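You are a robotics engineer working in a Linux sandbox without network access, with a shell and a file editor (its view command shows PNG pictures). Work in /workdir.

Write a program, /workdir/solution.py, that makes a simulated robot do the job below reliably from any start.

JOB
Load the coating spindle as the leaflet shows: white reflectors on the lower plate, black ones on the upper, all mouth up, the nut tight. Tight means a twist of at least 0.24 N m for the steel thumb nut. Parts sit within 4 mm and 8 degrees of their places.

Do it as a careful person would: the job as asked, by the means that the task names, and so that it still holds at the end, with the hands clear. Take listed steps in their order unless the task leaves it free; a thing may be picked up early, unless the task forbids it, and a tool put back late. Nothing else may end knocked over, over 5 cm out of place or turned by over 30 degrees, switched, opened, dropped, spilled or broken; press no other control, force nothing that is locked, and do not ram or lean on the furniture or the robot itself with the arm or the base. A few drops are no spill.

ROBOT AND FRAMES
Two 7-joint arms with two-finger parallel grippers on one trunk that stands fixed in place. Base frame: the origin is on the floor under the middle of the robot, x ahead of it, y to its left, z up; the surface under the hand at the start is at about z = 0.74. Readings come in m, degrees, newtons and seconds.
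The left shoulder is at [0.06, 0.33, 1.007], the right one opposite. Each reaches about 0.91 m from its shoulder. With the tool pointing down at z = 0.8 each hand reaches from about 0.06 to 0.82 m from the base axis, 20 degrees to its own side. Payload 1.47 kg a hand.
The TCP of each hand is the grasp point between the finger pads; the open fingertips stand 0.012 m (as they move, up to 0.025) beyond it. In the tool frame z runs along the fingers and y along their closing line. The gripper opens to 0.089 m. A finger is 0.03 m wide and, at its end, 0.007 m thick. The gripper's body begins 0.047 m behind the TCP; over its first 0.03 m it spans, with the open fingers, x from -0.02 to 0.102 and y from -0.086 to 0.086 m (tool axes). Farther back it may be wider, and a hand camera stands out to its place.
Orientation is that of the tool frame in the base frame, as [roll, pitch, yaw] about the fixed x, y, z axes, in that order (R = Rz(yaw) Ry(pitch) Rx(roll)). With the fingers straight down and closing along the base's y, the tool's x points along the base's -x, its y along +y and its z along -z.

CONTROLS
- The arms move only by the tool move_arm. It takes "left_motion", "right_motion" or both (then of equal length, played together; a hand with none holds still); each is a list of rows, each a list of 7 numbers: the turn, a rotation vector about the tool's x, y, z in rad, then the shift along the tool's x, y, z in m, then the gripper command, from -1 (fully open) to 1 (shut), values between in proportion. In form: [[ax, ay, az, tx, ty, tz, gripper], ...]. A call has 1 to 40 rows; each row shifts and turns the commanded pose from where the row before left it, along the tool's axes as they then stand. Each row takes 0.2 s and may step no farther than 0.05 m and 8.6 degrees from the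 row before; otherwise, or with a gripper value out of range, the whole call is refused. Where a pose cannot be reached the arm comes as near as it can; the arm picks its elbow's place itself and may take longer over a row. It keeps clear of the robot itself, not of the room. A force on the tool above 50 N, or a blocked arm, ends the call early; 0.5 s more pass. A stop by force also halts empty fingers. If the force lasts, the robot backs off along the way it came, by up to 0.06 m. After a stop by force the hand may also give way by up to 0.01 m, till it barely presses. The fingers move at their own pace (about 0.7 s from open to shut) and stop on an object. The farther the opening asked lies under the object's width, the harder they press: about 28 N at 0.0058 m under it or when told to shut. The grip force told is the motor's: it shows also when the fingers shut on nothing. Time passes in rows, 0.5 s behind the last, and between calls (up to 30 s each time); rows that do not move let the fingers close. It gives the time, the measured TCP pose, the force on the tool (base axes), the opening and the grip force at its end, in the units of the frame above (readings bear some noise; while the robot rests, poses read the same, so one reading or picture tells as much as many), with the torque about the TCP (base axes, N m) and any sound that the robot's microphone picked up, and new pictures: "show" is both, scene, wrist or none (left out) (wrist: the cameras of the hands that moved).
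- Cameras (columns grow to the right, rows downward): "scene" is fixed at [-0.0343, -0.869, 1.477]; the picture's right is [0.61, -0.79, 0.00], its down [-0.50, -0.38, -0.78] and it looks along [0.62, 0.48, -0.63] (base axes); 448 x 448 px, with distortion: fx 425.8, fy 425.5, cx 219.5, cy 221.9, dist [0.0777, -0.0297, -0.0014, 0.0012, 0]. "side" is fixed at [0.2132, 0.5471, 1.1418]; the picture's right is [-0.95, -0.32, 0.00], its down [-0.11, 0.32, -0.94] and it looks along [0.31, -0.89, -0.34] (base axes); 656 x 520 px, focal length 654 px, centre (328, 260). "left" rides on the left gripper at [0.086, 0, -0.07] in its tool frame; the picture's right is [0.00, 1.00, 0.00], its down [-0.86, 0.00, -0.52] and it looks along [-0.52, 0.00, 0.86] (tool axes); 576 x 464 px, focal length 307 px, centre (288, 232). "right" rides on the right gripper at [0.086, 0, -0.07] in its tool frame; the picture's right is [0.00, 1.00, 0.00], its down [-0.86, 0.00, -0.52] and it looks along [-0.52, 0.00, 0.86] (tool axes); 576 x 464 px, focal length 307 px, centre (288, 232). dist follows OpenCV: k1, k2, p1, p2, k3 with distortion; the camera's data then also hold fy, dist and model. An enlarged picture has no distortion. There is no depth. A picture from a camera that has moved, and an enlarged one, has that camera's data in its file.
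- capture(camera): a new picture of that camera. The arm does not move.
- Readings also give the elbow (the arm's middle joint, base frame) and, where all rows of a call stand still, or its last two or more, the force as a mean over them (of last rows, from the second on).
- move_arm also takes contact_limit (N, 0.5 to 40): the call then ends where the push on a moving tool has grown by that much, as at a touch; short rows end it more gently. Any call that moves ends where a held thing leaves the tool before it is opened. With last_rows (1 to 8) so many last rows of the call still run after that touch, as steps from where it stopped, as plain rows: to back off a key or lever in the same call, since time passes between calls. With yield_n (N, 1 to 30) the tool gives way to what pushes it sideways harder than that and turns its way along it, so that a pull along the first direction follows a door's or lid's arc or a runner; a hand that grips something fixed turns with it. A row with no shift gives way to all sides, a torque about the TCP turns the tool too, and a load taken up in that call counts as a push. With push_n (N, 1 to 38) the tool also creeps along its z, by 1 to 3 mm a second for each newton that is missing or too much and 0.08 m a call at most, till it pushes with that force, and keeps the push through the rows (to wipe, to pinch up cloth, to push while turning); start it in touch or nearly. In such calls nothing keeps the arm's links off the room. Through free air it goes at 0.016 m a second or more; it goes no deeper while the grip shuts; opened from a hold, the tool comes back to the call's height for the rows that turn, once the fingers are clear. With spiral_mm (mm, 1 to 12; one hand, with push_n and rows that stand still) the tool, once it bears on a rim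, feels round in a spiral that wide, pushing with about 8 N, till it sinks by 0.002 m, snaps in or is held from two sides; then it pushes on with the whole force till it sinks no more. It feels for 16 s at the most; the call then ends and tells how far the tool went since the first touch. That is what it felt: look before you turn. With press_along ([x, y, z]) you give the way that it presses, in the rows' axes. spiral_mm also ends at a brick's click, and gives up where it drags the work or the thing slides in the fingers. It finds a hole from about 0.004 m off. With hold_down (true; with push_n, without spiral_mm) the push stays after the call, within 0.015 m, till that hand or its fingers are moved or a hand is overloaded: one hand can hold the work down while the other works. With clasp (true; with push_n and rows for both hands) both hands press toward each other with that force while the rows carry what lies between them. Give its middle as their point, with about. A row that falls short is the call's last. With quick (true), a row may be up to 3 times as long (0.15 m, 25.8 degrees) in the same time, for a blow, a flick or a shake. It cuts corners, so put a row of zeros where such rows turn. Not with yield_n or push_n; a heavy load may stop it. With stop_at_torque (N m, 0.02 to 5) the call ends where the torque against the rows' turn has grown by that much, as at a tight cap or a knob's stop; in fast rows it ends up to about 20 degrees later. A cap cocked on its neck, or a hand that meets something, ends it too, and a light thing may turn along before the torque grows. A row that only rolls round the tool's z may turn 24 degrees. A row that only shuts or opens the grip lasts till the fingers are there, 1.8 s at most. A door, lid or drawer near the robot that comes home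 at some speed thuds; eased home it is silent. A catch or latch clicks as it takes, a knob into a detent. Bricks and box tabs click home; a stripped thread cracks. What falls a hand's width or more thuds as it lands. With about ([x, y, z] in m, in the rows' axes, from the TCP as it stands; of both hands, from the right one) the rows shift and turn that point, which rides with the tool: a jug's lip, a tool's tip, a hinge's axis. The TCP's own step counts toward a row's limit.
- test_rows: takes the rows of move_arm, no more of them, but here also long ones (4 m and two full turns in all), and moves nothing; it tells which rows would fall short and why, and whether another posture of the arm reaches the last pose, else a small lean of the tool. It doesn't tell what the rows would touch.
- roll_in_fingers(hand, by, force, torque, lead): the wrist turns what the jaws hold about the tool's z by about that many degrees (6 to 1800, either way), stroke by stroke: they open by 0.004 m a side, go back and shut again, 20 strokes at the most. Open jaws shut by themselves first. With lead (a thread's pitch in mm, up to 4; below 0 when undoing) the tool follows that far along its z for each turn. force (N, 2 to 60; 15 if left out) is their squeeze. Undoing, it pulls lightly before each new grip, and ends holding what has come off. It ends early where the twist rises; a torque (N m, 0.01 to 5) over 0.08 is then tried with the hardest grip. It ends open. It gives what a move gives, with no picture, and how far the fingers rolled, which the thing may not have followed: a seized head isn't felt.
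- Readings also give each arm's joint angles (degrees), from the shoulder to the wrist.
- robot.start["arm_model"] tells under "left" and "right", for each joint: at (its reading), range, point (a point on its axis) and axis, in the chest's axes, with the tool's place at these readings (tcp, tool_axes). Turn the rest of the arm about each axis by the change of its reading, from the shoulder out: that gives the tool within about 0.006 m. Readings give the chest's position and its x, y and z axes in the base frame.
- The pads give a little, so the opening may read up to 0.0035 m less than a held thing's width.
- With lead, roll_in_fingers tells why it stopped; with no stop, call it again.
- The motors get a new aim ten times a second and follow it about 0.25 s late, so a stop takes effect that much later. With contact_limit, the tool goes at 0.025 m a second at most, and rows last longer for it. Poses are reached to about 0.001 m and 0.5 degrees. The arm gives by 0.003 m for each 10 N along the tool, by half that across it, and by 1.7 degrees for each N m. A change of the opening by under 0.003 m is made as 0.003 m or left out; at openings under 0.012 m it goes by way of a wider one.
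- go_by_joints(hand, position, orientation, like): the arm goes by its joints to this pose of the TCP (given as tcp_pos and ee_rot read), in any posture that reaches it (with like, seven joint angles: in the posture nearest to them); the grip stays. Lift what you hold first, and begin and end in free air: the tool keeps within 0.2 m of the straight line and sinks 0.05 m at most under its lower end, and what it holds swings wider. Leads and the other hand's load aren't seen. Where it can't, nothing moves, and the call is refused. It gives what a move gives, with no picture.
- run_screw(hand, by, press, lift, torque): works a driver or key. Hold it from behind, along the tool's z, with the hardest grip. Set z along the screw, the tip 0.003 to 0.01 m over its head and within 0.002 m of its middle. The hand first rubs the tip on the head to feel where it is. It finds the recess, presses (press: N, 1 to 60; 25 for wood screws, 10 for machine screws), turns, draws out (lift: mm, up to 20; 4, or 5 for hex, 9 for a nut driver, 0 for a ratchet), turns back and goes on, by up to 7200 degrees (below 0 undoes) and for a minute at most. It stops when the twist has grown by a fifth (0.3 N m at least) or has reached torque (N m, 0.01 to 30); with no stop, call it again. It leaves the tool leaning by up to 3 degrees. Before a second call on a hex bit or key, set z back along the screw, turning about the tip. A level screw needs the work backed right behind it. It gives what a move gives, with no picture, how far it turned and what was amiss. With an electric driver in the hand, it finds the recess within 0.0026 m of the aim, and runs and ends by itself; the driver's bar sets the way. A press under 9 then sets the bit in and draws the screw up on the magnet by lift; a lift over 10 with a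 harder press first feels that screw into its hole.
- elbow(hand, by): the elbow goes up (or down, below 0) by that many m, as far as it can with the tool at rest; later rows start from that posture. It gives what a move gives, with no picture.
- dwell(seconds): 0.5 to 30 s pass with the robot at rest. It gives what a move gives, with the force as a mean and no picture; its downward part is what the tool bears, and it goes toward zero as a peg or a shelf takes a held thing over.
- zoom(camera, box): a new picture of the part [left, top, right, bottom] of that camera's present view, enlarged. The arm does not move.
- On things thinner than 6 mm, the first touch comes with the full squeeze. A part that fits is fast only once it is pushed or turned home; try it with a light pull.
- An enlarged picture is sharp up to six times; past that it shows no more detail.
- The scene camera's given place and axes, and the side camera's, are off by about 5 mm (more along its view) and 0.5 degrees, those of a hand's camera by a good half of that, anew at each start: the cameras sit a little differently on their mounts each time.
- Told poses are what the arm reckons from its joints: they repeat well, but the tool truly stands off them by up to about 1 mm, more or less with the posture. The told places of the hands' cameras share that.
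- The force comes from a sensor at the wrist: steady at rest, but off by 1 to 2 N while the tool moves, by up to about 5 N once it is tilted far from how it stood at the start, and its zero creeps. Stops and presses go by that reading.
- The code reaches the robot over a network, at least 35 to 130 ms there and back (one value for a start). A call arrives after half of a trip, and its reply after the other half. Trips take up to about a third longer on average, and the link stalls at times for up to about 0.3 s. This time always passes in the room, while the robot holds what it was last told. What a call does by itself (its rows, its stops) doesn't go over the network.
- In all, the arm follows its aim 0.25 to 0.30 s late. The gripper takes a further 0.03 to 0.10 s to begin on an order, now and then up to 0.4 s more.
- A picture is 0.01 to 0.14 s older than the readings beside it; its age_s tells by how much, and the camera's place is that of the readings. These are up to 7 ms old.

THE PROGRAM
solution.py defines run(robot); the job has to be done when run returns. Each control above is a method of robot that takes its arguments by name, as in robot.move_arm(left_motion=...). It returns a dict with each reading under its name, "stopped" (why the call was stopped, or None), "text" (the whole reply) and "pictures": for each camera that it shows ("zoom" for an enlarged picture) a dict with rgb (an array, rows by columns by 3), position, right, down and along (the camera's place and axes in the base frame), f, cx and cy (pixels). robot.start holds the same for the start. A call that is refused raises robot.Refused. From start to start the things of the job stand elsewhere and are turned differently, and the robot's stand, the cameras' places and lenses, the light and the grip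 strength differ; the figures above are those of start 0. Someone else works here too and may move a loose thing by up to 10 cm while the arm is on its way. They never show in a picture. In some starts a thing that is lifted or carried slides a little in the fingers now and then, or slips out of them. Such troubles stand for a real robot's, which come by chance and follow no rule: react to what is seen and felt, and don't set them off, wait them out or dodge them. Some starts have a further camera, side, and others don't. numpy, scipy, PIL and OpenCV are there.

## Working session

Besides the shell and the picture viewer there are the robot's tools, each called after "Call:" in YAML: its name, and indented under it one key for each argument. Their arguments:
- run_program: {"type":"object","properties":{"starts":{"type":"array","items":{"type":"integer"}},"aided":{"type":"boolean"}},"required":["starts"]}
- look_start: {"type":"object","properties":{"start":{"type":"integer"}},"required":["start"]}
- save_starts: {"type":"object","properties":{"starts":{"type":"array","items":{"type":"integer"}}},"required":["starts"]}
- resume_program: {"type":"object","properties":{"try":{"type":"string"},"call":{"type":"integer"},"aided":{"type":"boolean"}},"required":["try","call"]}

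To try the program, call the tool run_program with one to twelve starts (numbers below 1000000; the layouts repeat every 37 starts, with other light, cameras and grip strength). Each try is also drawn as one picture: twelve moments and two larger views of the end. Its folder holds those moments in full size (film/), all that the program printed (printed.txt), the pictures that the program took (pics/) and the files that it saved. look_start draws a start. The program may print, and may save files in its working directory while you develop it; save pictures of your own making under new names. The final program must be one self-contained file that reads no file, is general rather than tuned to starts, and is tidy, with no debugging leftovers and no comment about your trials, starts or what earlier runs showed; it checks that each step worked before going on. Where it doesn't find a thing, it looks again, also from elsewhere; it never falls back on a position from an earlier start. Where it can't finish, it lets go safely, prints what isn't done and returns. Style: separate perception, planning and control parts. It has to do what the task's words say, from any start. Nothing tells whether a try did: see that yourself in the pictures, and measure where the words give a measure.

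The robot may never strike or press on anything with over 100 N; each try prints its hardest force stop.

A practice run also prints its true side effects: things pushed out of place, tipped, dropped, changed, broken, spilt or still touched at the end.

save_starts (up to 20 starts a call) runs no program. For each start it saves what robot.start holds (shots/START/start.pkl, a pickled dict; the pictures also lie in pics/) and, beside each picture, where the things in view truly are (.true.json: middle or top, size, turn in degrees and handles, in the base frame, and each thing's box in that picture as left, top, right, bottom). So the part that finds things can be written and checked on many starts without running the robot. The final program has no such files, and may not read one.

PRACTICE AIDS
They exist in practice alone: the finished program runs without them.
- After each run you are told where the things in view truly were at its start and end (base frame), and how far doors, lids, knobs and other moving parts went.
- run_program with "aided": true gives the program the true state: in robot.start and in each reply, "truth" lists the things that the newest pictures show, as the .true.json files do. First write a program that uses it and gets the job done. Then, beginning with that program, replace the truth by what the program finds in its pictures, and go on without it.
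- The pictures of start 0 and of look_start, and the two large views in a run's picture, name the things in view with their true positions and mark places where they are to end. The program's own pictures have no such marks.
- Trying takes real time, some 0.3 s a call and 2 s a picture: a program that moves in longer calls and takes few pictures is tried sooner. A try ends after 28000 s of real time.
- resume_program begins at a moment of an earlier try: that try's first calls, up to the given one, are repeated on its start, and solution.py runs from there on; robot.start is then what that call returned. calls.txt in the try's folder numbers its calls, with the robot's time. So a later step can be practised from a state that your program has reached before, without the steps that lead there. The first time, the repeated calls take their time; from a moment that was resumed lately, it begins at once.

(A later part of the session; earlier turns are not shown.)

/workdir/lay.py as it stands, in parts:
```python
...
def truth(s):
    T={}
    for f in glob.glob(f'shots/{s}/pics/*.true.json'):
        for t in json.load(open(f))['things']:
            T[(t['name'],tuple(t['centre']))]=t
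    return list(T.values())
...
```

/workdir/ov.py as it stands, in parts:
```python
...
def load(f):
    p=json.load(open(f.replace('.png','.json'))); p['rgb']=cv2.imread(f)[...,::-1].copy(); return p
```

```bash
cd /workdir && ls && cat src/a_geometry.py src/a2_shapes.py src/a3_parts.py
```

```text
X0.pkl
X1.pkl
body.py
devlib.py
geo.py
geo2.py
geo3.py
kin.py
lay.py
m.png
m1.png
meas.py
mont.py
ov.py
pics
runs
shots
solution.py
src
start0
"""Load the coating spindle in the order of its leaflet.

The file has four parts: geometry (frames and the shapes of the parts), perception, planning, and
control (the arm's moves and the job itself). Lengths are in metres and angles in degrees, except
that the shapes are written in millimetres and joint vectors are in radians.
"""
from dataclasses import dataclass, field, replace

import cv2
import numpy as np
from scipy.optimize import least_squares
from scipy.spatial.transform import Rotation

# ======================================================================================== geometry

MM = 1e-3
UP = np.array([0.0, 0.0, 1.0])


def turn(axis, degrees):
    return Rotation.from_euler(axis, degrees, degrees=True).as_matrix()


def wrap(degrees, period=360.0):
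    return (degrees + period / 2) % period - period / 2


def bearing(vector):
    return float(np.degrees(np.arctan2(vector[1], vector[0])))


def toward(degrees):
    return np.array([np.cos(np.radians(degrees)), np.sin(np.radians(degrees)), 0.0])


@dataclass(frozen=True)
class Frame:
    """A place p and an orientation R."""
    p: np.ndarray
    R: np.ndarray = field(default_factory=lambda: np.eye(3))

    def __matmul__(self, other):
        return Frame(self.apply(other.p), self.R @ other.R)

    def apply(self, points):
        return np.asarray(points) @ self.R.T + self.p

    def local(self, points):
        return (np.asarray(points) - self.p) @ self.R

    def inverse(self):
        return Frame(-self.R.T @ self.p, self.R.T)

    def shifted(self, by):
        return Frame(self.p + by, self.R)

    def nudged(self, step):
        """Shifted by step[:3] and turned about its own origin by the rotation vector step[3:]."""
        return Frame(self.p + step[:3], Rotation.from_rotvec(step[3:6]).as_matrix() @ self.R)

    @property
    def lean(self):
        return float(np.degrees(np.arccos(np.clip(self.R[2, 2], -1, 1))))

    @property
    def yaw(self):
        return bearing(self.R[:, 0])


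def tool_axes(heading, tilt):
    """The tool with its camera toward heading, and its fingers tilted that way from straight down."""
    return turn("z", heading) @ turn("y", -tilt) @ turn("x", 180)


def circle(radius, z, centre=(0.0, 0.0)):
    """Points and tangents of a level circle."""
    angle = np.linspace(0, 2 * np.pi, int(np.clip(radius * 3, 24, 96)), endpoint=False)
    out = np.c_[np.cos(angle), np.sin(angle), 0 * angle]
    return np.array([*centre, z]) + radius * out, np.cross(UP, out)


def segment(a, b, count=8):
    """Points and tangents of a straight edge, without its ends."""
    a, b = np.array(a, float), np.array(b, float)
    return a + np.linspace(0.12, 0.88, count)[:, None] * (b - a), np.tile((b - a) / np.linalg.norm(b - a), (count, 1))


def square(side, z):
    corners = [(x * side / 2, y * side / 2, z) for x, y in ((1, 1), (-1, 1), (-1, -1), (1, -1))]
    return [segment(corners[i - 1], corners[i]) for i in range(4)]


class Shape:
    """A turned part: its half section (radius, height) and the edges that show in pictures."""
    GRID = 10

    def __init__(self, section, edges):
        section = np.array(section, float)
        self.radius, self.height = section.max(0) * MM
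        self.points = np.vstack([points for points, _ in edges]) * MM
        self.tangents = np.vstack([tangents for _, tangents in edges])
        self.edge_index = np.concatenate([[i] * len(points) for i, (points, _) in enumerate(edges)])
        cells = np.round(section * self.GRID).astype(np.int32)
        solid = cv2.fillPoly(np.zeros(cells.max(0)[::-1] + 3, np.uint8), [cells], 1)
        self.solid = cv2.erode(solid, np.ones((3, 3), np.uint8)).astype(bool)

    def hides(self, points, eye):
        """Which of the points the part hides from the eye, all in the part's own frame."""
        rays = (eye - points) / np.linalg.norm(eye - points, axis=1, keepdims=True)
        along = (points[:, None] + np.geomspace(0.5 * MM, 0.12, 60)[:, None] * rays[:, None]) / MM * self.GRID
        r = np.minimum(np.hypot(along[..., 0], along[..., 1]).round().astype(int), self.solid.shape[1] - 1)
        z = np.clip(along[..., 2].round().astype(int), -1, self.solid.shape[0] - 1)
        return self.solid[z, r].any(1)


PEGS = np.array([(40, 40, 13.5), (-40, 40, 13.5), (-40, -40, 13.5), (40, -40, 13.5)]) * MM
PEG_EDGES = [circle(r, z, peg[:2] / MM) for peg in PEGS for r, z in ((7.3, 22), (8.5, 20.8))]
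SPINDLE_SECTION = [(0, 0), (62, 0), (62, 16), (60, 18), (5, 18), (5, 105.5), (4, 112), (4, 149.6), (3, 151), (0, 151)]
SHAFT = Shape(SPINDLE_SECTION, [circle(3, 151), circle(4, 149.6), *square(10.1, 105.5)])
SHAFT_FOOT, SQUARE_TOP, SHAFT_TOP = 18 * MM, 105.5 * MM, 151 * MM
REFLECTOR = Shape([(8.9, 0), (12, 0), (12, 6), (26, 25), (26, 32.6), (25.6, 33), (23.6, 33), (23.6, 26), (8.9, 6.1)],
                  [circle(26, 32.6), circle(23.6, 33), circle(8.9, 6.1), circle(26, 25)])


@dataclass(frozen=True, eq=False)
class Kind:
    """A kind of part; its frame has the origin in the middle of its foot and z up. In millimetres."""
    name: str
    count: int
    shape: Shape
    outline: tuple  # radius and height of the circle by which it is spotted
    columns: tuple  # (x, y, radius, top) of upright cylinders that enclose it
    grip: tuple = ()  # width, height of the middle of the gripped band, lowest height for the fingertips


SPINDLE = Kind("spindle", 1, Shape(SPINDLE_SECTION, [circle(62, 16), circle(60, 18), circle(62, 0)]),
               (61.5, 16.5), ((0, 0, 62, 18), (0, 0, 7.2, 108), (0, 0, 4, 151)))
PLATE = Kind("tier plate", 2,
             Shape([(0, 0), (13, 0), (13, 10.5), (74, 10.5), (74, 13.5), (13, 13.5), (13, 27), (0, 27)],
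                   [circle(74, 13.5), circle(13, 27), *square(10.9, 27), *PEG_EDGES]),
             (74, 13.5), ((0, 0, 74, 13.5), (0, 0, 13, 27), *((*peg[:2] / MM, 8.5, 22) for peg in PEGS)),
             (26, 20, 14.7))
SPACER = Kind("brass spacer", 2,
              Shape([(7.7, 0), (12, 0), (12, 21.4), (11.4, 22), (8.7, 22), (7.7, 21)],
                    [circle(12, 21.4), circle(8.7, 22), circle(7.7, 21), circle(12, 0.5)]),
              (12, 21.4), ((0, 0, 12, 22),), (24, 14, 4))
WHITE = Kind("white reflector", 4, REFLECTOR, (25.8, 32.8), ((0, 0, 26, 33),), (52, 29, 10))
BLACK = Kind("black reflector", 4, REFLECTOR, (25.8, 32.8), ((0, 0, 26, 33),), (52, 29, 10))
SHIELD = Kind("shield disc", 1,
              Shape([(4.4, 0), (45, 0), (45, 1.6), (44.6, 2), (13, 2), (13, 13.4), (12.4, 14), (4.4, 14)],
                    [circle(45, 1.6), circle(12.7, 13.7), circle(4.4, 14)]),
              (45, 1.6), ((0, 0, 45, 2), (0, 0, 13, 14)), (26, 8, 3.2))
RING = Kind("lot ring", 1,
            Shape([(4.5, 0), (17, 0), (17, 9.5), (16.5, 10), (5.5, 10), (4.5, 9)],
                  [circle(17, 9.5), circle(5.5, 10), circle(4.5, 9), circle(17, 0.5)]),
            (17, 9.5), ((0, 0, 17, 10),), (34, 5, 1.5))
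NUT = Kind("thumb nut", 1,
           Shape([(4.15, 0), (10, 0), (10, 4), (15.5, 4), (15.5, 14), (4.15, 14)],
                 [circle(15.4, 13.8), circle(4.15, 14), circle(15.5, 4)]),
           (15.4, 13.8), ((0, 0, 16, 14),), (31.5, 9, 3.5))
KINDS = (SPINDLE, PLATE, SPACER, WHITE, BLACK, SHIELD, RING, NUT)


@dataclass(eq=False)
class Part:
    kind: Kind
    pose: Frame

    def columns(self):
        """(x, y, radius, top) in the base frame."""
        local = np.array(self.kind.columns, float) * MM
        tops = self.pose.apply(local[:, [0, 1, 3]])
        return np.c_[tops[:, :2], local[:, 2], tops[:, 2]]

    def hides(self, points, eye):
        return self.kind.shape.hides(self.pose.local(points), self.pose.local(eye))


FULL_OPENING = 0.0887


def fingertip(opening):
    """How far the fingertips stand beyond the TCP; they swing on links."""
    return (np.sqrt(55 ** 2 - (opening / MM / 2 - 8.9) ** 2) - 30) * MM


def hand_boxes(opening):
    """Boxes (lowest corner, highest corner) that enclose the hand, in the tool frame; fingers first."""
    half, tip = opening / MM / 2, fingertip(opening) / MM
    knuckle_y, knuckle_z = 56 + 0.7 * half, -38 - 0.66 * half
    finger = [((-15.5, half, tip - 46), (15.5, half + 7, tip)),
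              ((-9, half, tip - 50), (9, half + 14, tip - 10)),
              ((-15, min(half, 13), tip - 72), (15, half + 22, tip - 39)),
              ((-9, half, knuckle_z - 22), (9, knuckle_y, knuckle_z + 12))]
    fingers = finger + [((a[0], -b[1], a[2]), (b[0], -a[1], b[2])) for a, b in finger]
    body = [((-24, -50, -62), (24, 50, -47)), ((-29, -52, -90), (29, 52, -62)), ((-38, -50, -200), (38, 50, -90))]
    fittings = [((-57, -18, -122), (-29, 18, -80)), ((71, -17, -97), (103, 17, -59)), ((38, -7, -135), (80, 7, -96))]
    return np.array(fingers + body + fittings) * MM


@dataclass
class Hand:
    """The hand at one moment, with what it holds."""
    pose: Frame
    opening: float
    held: Part = None

    def hides(self, points, eye):
        boxes = hand_boxes(self.opening)[:8]
        start, rays = self.pose.local(eye), self.pose.local(points) - self.pose.local(eye)
        rays = np.where(np.abs(rays) < 1e-9, 1e-9, rays)[:, None]
        low, high = (boxes[:, 0] - 1.5 * MM - start) / rays, (boxes[:, 1] + 1.5 * MM - start) / rays
        enter, leave = np.minimum(low, high).max(2), np.maximum(low, high).min(2)
        hidden = ((enter < leave) & (enter < 1) & (leave > 0)).any(1)
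        return hidden | self.held.hides(points, eye) if self.held else hidden
```

```bash
cd /workdir && cat src/b_view.py src/c_kin.py devlib.py lay.py mont.py; cat body.py
```

```text
# ====================================================================================== perception

class View:
    """A picture with the camera's pose. Pixel (0, 0) is the middle of the first pixel."""

    def __init__(self, picture, mount_error, hand=None):
        self.rgb = np.asarray(picture["rgb"], np.uint8)
        self.f = picture["f"]
        self.centre = np.array([picture["cx"], picture["cy"]]) - 0.5
        axes = Rotation.from_matrix(np.c_[picture["right"], picture["down"], picture["along"]]).as_matrix()
        self.told = Frame(np.array(picture["position"]), axes)
        self.hand = hand
        self.size = np.array(self.rgb.shape[1::-1])
        self.gradients = {}
        self.correct(mount_error)

    def correct(self, mount_error):
        self.camera = self.told @ Frame(np.zeros(3)).nudged(mount_error)

    def project(self, points):
        local = self.camera.local(points)
        return self.f * local[..., :2] / np.maximum(local[..., 2:], MM) + self.centre

    def scale(self, point):
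        """Pixels to the metre at that point."""
        return self.f / max(self.camera.local(point)[2], 0.02)

    def normals(self, points, tangents):
        step = self.project(points + 0.1 * MM * tangents) - self.project(points)
        return step[:, ::-1] * [1, -1] / (np.linalg.norm(step, axis=1, keepdims=True) + 1e-9)

    def shows(self, points, border=3):
        """Which points lie inside the picture and not behind the fingers."""
        pixels = self.project(points)
        inside = ((pixels > border) & (pixels < self.size - 1 - border)).all(1)
        return inside & ~self.hand.hides(points, self.camera.p) if self.hand else inside

    def edge_strength(self, pixels, normals, blur):
        """The change of colour across the normals, in units of the picture's own grain."""
        if blur not in self.gradients:
            smooth = cv2.GaussianBlur(np.sqrt(self.rgb.astype(np.float32)), (0, 0), blur)
            dx, dy = cv2.Sobel(smooth, -1, 1, 0), cv2.Sobel(smooth, -1, 0, 1)
            grain = np.percentile(np.linalg.norm(dx[::3, ::3], axis=2), 40) + 0.03 / blur
            self.gradients[blur] = dx / grain, dy / grain
        dx, dy = (cv2.remap(g, pixels.astype(np.float32), None, cv2.INTER_LINEAR) for g in self.gradients[blur])
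        return np.linalg.norm(dx * normals[..., :1] + dy * normals[..., 1:], axis=-1)


def visible_edges(view, shape, pose):
    return view.shows(pose.apply(shape.points)) & ~shape.hides(shape.points, pose.local(view.camera.p))


@dataclass
class EdgeMatch:
    """Edge points of a shape, and where one view shows them."""
    view: View
    index: np.ndarray
    points: np.ndarray
    pixels: np.ndarray
    normals: np.ndarray
    weights: np.ndarray
    sought: int

    def misses(self, pose):
        """How far, in millimetres, the shape's edges at that pose lie from those in the picture."""
        off = ((self.view.project(pose.apply(self.points)) - self.pixels) * self.normals).sum(1)
        return off / self.view.scale(pose.p) / MM


def match_edges(view, shape, pose, reach):
    """For each visible edge point, the nearest clear edge of the picture within reach of it."""
    index = np.flatnonzero(visible_edges(view, shape, pose))
    points = pose.apply(shape.points[index])
    pixels, normals = view.project(points), view.normals(points, shape.tangents[index] @ pose.R.T)
    span = max(reach * view.scale(pose.p), 1.5)
    offsets = np.linspace(-span, span, 21)
    if not len(index):
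        return EdgeMatch(view, index, points, pixels, normals, np.zeros(0), 0)
    strength = view.edge_strength(pixels[:, None] + offsets[:, None] * normals[:, None], normals[:, None],
                                  0.9 if span < 7 else 1.6)
    left, mid, right = strength[:, :-2], strength[:, 1:-1], strength[:, 2:]
    peaks = np.where((mid > left) & (mid >= right), mid * np.exp(-(offsets[1:-1] / span) ** 2), 0)
    rows, best = np.arange(len(index)), peaks.argmax(1)
    left, mid, right = left[rows, best], mid[rows, best], right[rows, best]
    found = (peaks[rows, best] > 0) & (mid > 3)
    offset = offsets[best + 1] + 0.05 * span * (left - right) / np.minimum(left - 2 * mid + right, -1e-6)
    pixels = pixels + offset[:, None] * normals
    return EdgeMatch(view, index[found], shape.points[index[found]], pixels[found], normals[found],
                     (mid / (mid + 8))[found], len(index))


class Kinematics:
    """One arm's joints. Every method works on a stack of joint vectors or poses."""

    def __init__(self, start, side):
        model = start["arm_model"][side]
        chest = Frame(np.array(start["chest position"]), np.array(start["chest axes"]).T)
        axes = np.array(model["axis"]) @ chest.R.T
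        self.axes = axes / np.linalg.norm(axes, axis=1, keepdims=True)
        self.points = chest.apply(model["point"])
        self.zero = np.radians(model["at"])
        self.limits = np.radians(model["range"])
        tool = Rotation.from_matrix(np.array(model["tool_axes"]).T).as_matrix()
        self.tool = chest @ Frame(np.array(model["tcp"]), tool)
        self.shoulder = self.points[0]
        self.sense = np.sign(self.axes[0, 2])

    def forward(self, q):
        """The tool's places and axes, the Jacobians, and the points of the joints."""
        R, shift = np.tile(np.eye(3), (len(q), 1, 1)), np.zeros((len(q), 3))
        axes, points = [], []
        for i in range(7):
            axes.append(R @ self.axes[i])
            points.append(R @ self.points[i] + shift)
            R = R @ Rotation.from_rotvec(np.outer(q[:, i] - self.zero[i], self.axes[i])).as_matrix()
            shift = points[-1] - R @ self.points[i]
        axes, points = np.stack(axes, 1), np.stack(points, 1)
        p = R @ self.tool.p + shift
        jacobian = np.concatenate([np.cross(axes, p[:, None] - points), axes], 2).transpose(0, 2, 1)
        return p, R @ self.tool.R, jacobian, points

    def converge(self, q, p, R, rounds, hold_elbow=False):
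        """Least joint motion from q to the poses; also tells which of them were reached."""
        for _ in range(rounds):
            at, axes, jacobian, _ = self.forward(q)
            miss = np.hstack([p - at, Rotation.from_matrix(R @ axes.transpose(0, 2, 1)).as_rotvec()])
            if hold_elbow:
                jacobian[:, :, 2] = 0
            damping = (2e-5 + 0.05 * (miss ** 2).sum(1))[:, None, None] * np.eye(6)
            across = jacobian.transpose(0, 2, 1)
            q = q + (across @ np.linalg.solve(jacobian @ across + damping, miss[..., None]))[..., 0]
        at, axes, _, _ = self.forward(q)
        reached = (np.linalg.norm(p - at, axis=1) < MM) & (np.abs(R - axes).max((1, 2)) < 0.01)
        return q, reached & (self.slack(q) > 0)

    def slack(self, q):
        """Degrees left to the nearest joint limit or to the fully stretched elbow."""
        room = np.degrees(np.minimum(q - self.limits[:, 0], self.limits[:, 1] - q)).min(1)
        return np.minimum(room - 4, np.degrees(q[:, 3]) - 28)

    def upright(self, p, R):
        """The postures with the elbow straight up that reach these poses."""
        out = p - 0.2 * R[:, :, 2] - self.shoulder
        radial = np.arctan2(out[:, 1], out[:, 0])
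        heading = np.arctan2(R[:, 0, 1], -R[:, 1, 1])
        q = np.tile(np.radians([0.0, 25, 0, 95, 0, 55, 0]), (len(p), 1))
        q[:, 0] = self.sense * radial
        q[:, 6] = self.sense * wrap(radial - heading, 2 * np.pi)
        return self.converge(q, p, R, 25, hold_elbow=True)

import numpy as np, cv2
from scipy.spatial.transform import Rotation as Rot
def R_of(rpy): return Rot.from_euler("xyz", rpy, degrees=True).as_matrix()
DOWN = np.diag([-1.0, 1.0, -1.0])
def Rz(d): return Rot.from_euler("z", d, degrees=True).as_matrix()
def Ry(d): return Rot.from_euler("y", d, degrees=True).as_matrix()
def Rx(d): return Rot.from_euler("x", d, degrees=True).as_matrix()
class Arm:
    def __init__(s, robot, side):
        s.robot, s.side, s.g = robot, side, -1.0
        s.read(robot.start)
    def read(s, r):
        s.r = r
        s.p = np.array(r[s.side+"_tcp_pos"], float); s.R = R_of(r[s.side+"_ee_rot"])
        s.F = np.array(r[s.side+"_ft_force"]); s.M = np.array(r[s.side+"_moment"]); s.w = r[s.side+"_width"]
        return r
    def rows(s, p, R, step=0.045, ang=8.0, p0=None, R0=None):
        p0 = s.p if p0 is None else p0; R0 = s.R if R0 is None else R0
        rv = Rot.from_matrix(R0.T @ R).as_rotvec()
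        n = int(max(1, np.ceil(np.linalg.norm(p-p0)/step), np.ceil(np.degrees(np.linalg.norm(rv))/ang)))
        out = []; Rc = R0
        for i in range(n):
            out.append([*(rv/n), *(Rc.T @ ((p-p0)/n)), s.g])
            Rc = Rc @ Rot.from_rotvec(rv/n).as_matrix()
        return [[float(v) for v in r] for r in out]
    def call(s, rows, **kw):
        return s.read(s.robot.move_arm(**{s.side+"_motion": rows}, **kw))
    def go(s, p, R=None, step=0.045, ang=8.0, **kw):
        R = s.R if R is None else R
        rows = s.rows(np.array(p, float), R, step, ang)
        while rows:
            r = s.call(rows[:40], **kw); rows = rows[40:]
            if r["stopped"]: print("STOP", r["stopped"]); break
        return r
    def grip(s, g, n=1):
        s.g = g
        return s.call([[0,0,0,0,0,0,g]]*n)
    def width(s, w, n=1): return s.grip(1-2*w/0.0887, n)
    def show(s, tag=""):
        print(tag, s.r["t"], s.p, s.r[s.side+"_ee_rot"], "F", s.F, "M", s.M, "w", s.w, s.r[s.side+"_grip_force"], s.r[s.side+"_joint angles"], s.r["stopped"])
def project(pic, P):
    d = np.asarray(P, float) - np.array(pic["position"])
    z = d @ np.array(pic["along"])
    return np.stack([pic["cx"] + pic["f"]*(d @ np.array(pic["right"]))/z, pic["cy"] + pic["f"]*(d @ np.array(pic["down"]))/z], -1)
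def zoom_at(robot, cam, pic, P, half):
    u, v = project(pic, P)
    h = half*464/576
    if cam in ('left','right'):
        half=min(half,287); h=min(h,231); u=np.clip(u,half,576-half); v=np.clip(v,h,464-h)
    return robot.zoom(camera=cam, box=[int(u-half), int(v-h), int(u+half), int(v+h)])["pictures"]["zoom"]
def RT(h, t): return Rz(h) @ Ry(-t) @ Rx(180)
CAM = np.array([0.086, 0, -0.07]); ALONG = np.array([-0.5176, 0, 0.8556])
def hgo(a, p, h, t, **kw):
    if not hasattr(a, "h"): a.h, a.t = -180.0, 0.0
    p = np.array(p, float)
    n = int(max(1, np.ceil(np.linalg.norm(p-a.p)/0.045), np.ceil(np.hypot(h-a.h, t-a.t)/8)))
    rows = []; pc, Rc = a.p, a.R
    for i in range(1, n+1):
        s = i/n; pn = a.p + s*(p-a.p); Rn = RT(a.h+s*(h-a.h), a.t+s*(t-a.t))
        rows.append([*map(float, Rot.from_matrix(Rc.T@Rn).as_rotvec()), *map(float, Rc.T@(pn-pc)), a.g]); pc, Rc = pn, Rn
    a.h, a.t = h, t
    while rows:
        r = a.call(rows[:40], **kw); rows = rows[40:]
        if r["stopped"]: print("STOP", r["stopped"]); break
    return r
import pickle
def keep(store, tag, a, pic):
    store.append(dict(tag=tag, p=a.p.copy(), R=a.R.copy(), w=a.w, q=a.r[a.side+"_joint angles"], pic=pic))

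_hgo = hgo
def hgo(a, p, h, t, **kw):
    r = _hgo(a, p, h, t)
    if abs(a.r[a.side+"_joint angles"][2]) > 4:
        q = a.r[a.side+"_joint angles"]; t0 = a.r["t"]
        K = Kinematics(a.robot.start, a.side); q0 = np.radians([q]); q0[0,2] = 0
        qq, ok = K.converge(q0, np.array([p],float), RT(h,t)[None], 25, True)
        try:
            a.read(a.robot.go_by_joints(hand=a.side, position=[float(v) for v in p], orientation=Rot.from_matrix(RT(h,t)).as_euler("xyz",degrees=True).tolist(), like=np.degrees(qq[0]).tolist()))
        except a.robot.Refused as e: print("REFUSED", e)
        print("   joints", q, np.degrees(qq[0]).round(), a.r[a.side+"_joint angles"], round(a.r["t"]-t0,1), (1000*(a.p-p)).round(1), [l for l in a.r["text"].split("\n") if not l.startswith(("left_","right_","t:","chest","right joints"))])
    if kw.get("show"): r = a.robot.capture(camera=a.side)
    return r
import json,glob,numpy as np,cv2
def truth(s):
    T={}
    for f in glob.glob(f'shots/{s}/pics/*.true.json'):
        for t in json.load(open(f))['things']:
            T[(t['name'],tuple(t['centre']))]=t
    return list(T.values())
if __name__=="__main__":
  W=np.full((5*290,8*230,3),200,np.uint8)
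  from collections import defaultdict
  A=defaultdict(list)
  for s in range(37):
    T=truth(s); ox,oy=(s%8)*230,(s//8)*290
    print(s,len(T),[(t['name'],t['centre'],t['yaw'],t['size']) for t in T if t['name'] in('coating spindle','leaflet')], set((t['tilt'],t['foot_top_z'][0]) for t in T))
    for t in T:
        A[t['name']].append(t['centre'][:2]+t['size'])
        x,y=t['centre'][:2]; c={'tie':(90,90,90),'bra':(0,100,200),'whi':(255,255,255),'bla':(0,0,0),'shi':(0,150,0),'lot':(0,255,255),'ste':(0,0,255),'coa':(255,0,0),'lea':(255,0,255)}[t['name'][:3]]
        cv2.circle(W,(int(ox+(x-0.2)*270),int(oy+(0.2-y)*270)),int(min(t['size'][:2])/2*270),c,-1 if t['name']!='leaflet' else 1)
    cv2.rectangle(W,(ox,oy),(ox+230,oy+290),(0,0,0)); cv2.putText(W,str(s),(ox+3,oy+15),0,0.5,(0,0,0))
  cv2.imwrite('m.png',W)
  for k,v in A.items():
    v=np.array(v); print(k,len(v),v.min(0),v.max(0), 'reachR',np.hypot(v[:,0]-.06,v[:,1]+.33).max().round(3))
import sys,glob
from PIL import Image, ImageDraw
def mont(fs,cols,out='m.png',size=None,rot=False):
    ims=[Image.open(f).convert('RGB') for f in fs]
    w,h=size or (max(i.width for i in ims),max(i.height for i in ims))
    W=Image.new('RGB',(w*cols,h*((len(ims)+cols-1)//cols)))
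    for i,m in enumerate(ims):
        if rot: m=m.rotate(180)
        m.thumbnail((w,h)); ImageDraw.Draw(m).text((3,3),fs[i].split('/')[-1],fill=(255,255,0)); W.paste(m,(w*(i%cols),h*(i//cols)))
    W.save(out)
if __name__=="__main__":
    cols=int(sys.argv[1]); w=int(sys.argv[2]); mont(sys.argv[3:],cols,size=(w,int(w*464/576)) if w else None)
def run(robot):
    a = Arm(robot, "right"); b = Arm(robot, "left"); S = []
    b.go(b.p+[0,0,0.05]); b.go([0.35,0.5,1.15])
    q7 = a.r["right_joint angles"][6]; a.h, a.t = (-180.0 if q7 > 0 else 180.0), 0.0
    for x, y, h in [(0.47,-0.62,-130),(0.72,-0.62,-25),(0.74,-0.33,0),(0.70,-0.04,25),(0.47,-0.04,110),(0.50,-0.33,80)]:
        R = RT(h,30); cam = np.array([x,y,1.09])
        r = hgo(a, cam - R@CAM, h, 30, show="wrist"); a.show()
        keep(S, "survey", a, r["pictures"]["right"])
    pickle.dump(S, open("S.pkl","wb"))
```

```bash
cd /workdir && cat > /tmp/v.py <<'E'
import pickle,sys,numpy as np,cv2
ims=[]
for s in sys.argv[1:]:
    S=pickle.load(open(f'runs/010_start{s}/S.pkl','rb'))
    ims+= [np.asarray(x['pic']['rgb']) for x in S]
rows=[np.hstack(ims[i:i+3]) for i in range(0,len(ims),3)]
cv2.imwrite('m.png',np.vstack(rows)[...,::-1])
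E
python3 /tmp/v.py 0 1; python3 -c "
import lay
for t in lay.truth(0): print(t)" | cut -c1-260
```

```text
{'name': 'tier plate', 'centre': [0.728, -0.228, 0.753], 'size': [0.148, 0.148, 0.027], 'yaw': -96.0, 'tilt': 0, 'foot_top_z': [0.74, 0.767], 'box': [102, 251, 191, 317]}
{'name': 'brass spacer', 'centre': [0.53, -0.454, 0.751], 'size': [0.024, 0.024, 0.022], 'yaw': -132.0, 'tilt': 0, 'foot_top_z': [0.74, 0.762]}
{'name': 'white raw reflector', 'centre': [0.406, -0.455, 0.756], 'size': [0.052, 0.052, 0.033], 'yaw': -72.0, 'tilt': 0, 'foot_top_z': [0.74, 0.773]}
{'name': 'white raw reflector', 'centre': [0.685, -0.071, 0.756], 'size': [0.052, 0.052, 0.033], 'yaw': -52.0, 'tilt': 0, 'foot_top_z': [0.74, 0.773], 'box': [217, 256, 250, 286]}
{'name': 'white raw reflector', 'centre': [0.802, -0.47, 0.756], 'size': [0.052, 0.052, 0.033], 'yaw': -178.0, 'tilt': 0, 'foot_top_z': [0.74, 0.773], 'box': [1, 308, 37, 336]}
{'name': 'white raw reflector', 'centre': [0.493, -0.115, 0.756], 'size': [0.052, 0.052, 0.033], 'yaw': 1.0, 'tilt': 0, 'foot_top_z': [0.74, 0.773], 'box': [164, 134, 207, 176]}
{'name': 'tier plate', 'centre': [0.742, -0.607, 0.753], 'size': [0.148, 0.148, 0.027], 'yaw': -82.0, 'tilt': 0, 'foot_top_z': [0.74, 0.767]}
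{'name': 'brass spacer', 'centre': [0.516, -0.388, 0.751], 'size': [0.024, 0.024, 0.022], 'yaw': 15.0, 'tilt': 0, 'foot_top_z': [0.74, 0.762], 'box': [0, 159, 9, 176]}
{'name': 'black raw reflector', 'centre': [0.643, -0.751, 0.756], 'size': [0.052, 0.052, 0.033], 'yaw': -48.0, 'tilt': 0, 'foot_top_z': [0.74, 0.773]}
{'name': 'black raw reflector', 'centre': [0.46, -0.634, 0.756], 'size': [0.052, 0.052, 0.033], 'yaw': 171.0, 'tilt': 0, 'foot_top_z': [0.74, 0.773]}
{'name': 'black raw reflector', 'centre': [0.532, -0.291, 0.756], 'size': [0.052, 0.052, 0.033], 'yaw': -148.0, 'tilt': 0, 'foot_top_z': [0.74, 0.773], 'box': [38, 164, 83, 203]}
{'name': 'black raw reflector', 'centre': [0.59, -0.551, 0.756], 'size': [0.052, 0.052, 0.033], 'yaw': 105.0, 'tilt': 0, 'foot_top_z': [0.74, 0.773]}
{'name': 'shield disc', 'centre': [0.61, 0.069, 0.747], 'size': [0.09, 0.09, 0.014], 'yaw': -148.0, 'tilt': 0, 'foot_top_z': [0.74, 0.754], 'box': [293, 197, 351, 248]}
{'name': 'lot ring', 'centre': [0.384, -0.145, 0.745], 'size': [0.034, 0.034, 0.01], 'yaw': 75.0, 'tilt': 0, 'foot_top_z': [0.74, 0.75], 'box': [133, 40, 166, 74]}
{'name': 'steel thumb nut', 'centre': [0.577, -0.116, 0.747], 'size': [0.032, 0.032, 0.014], 'yaw': 24.0, 'tilt': 0, 'foot_top_z': [0.74, 0.754], 'box': [187, 196, 210, 218]}
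{'name': 'coating spindle', 'centre': [0.66, -0.39, 0.815], 'size': [0.124, 0.124, 0.151], 'yaw': -90.0, 'tilt': 0, 'foot_top_z': [0.74, 0.891], 'box': [0, 217, 81, 291]}
```

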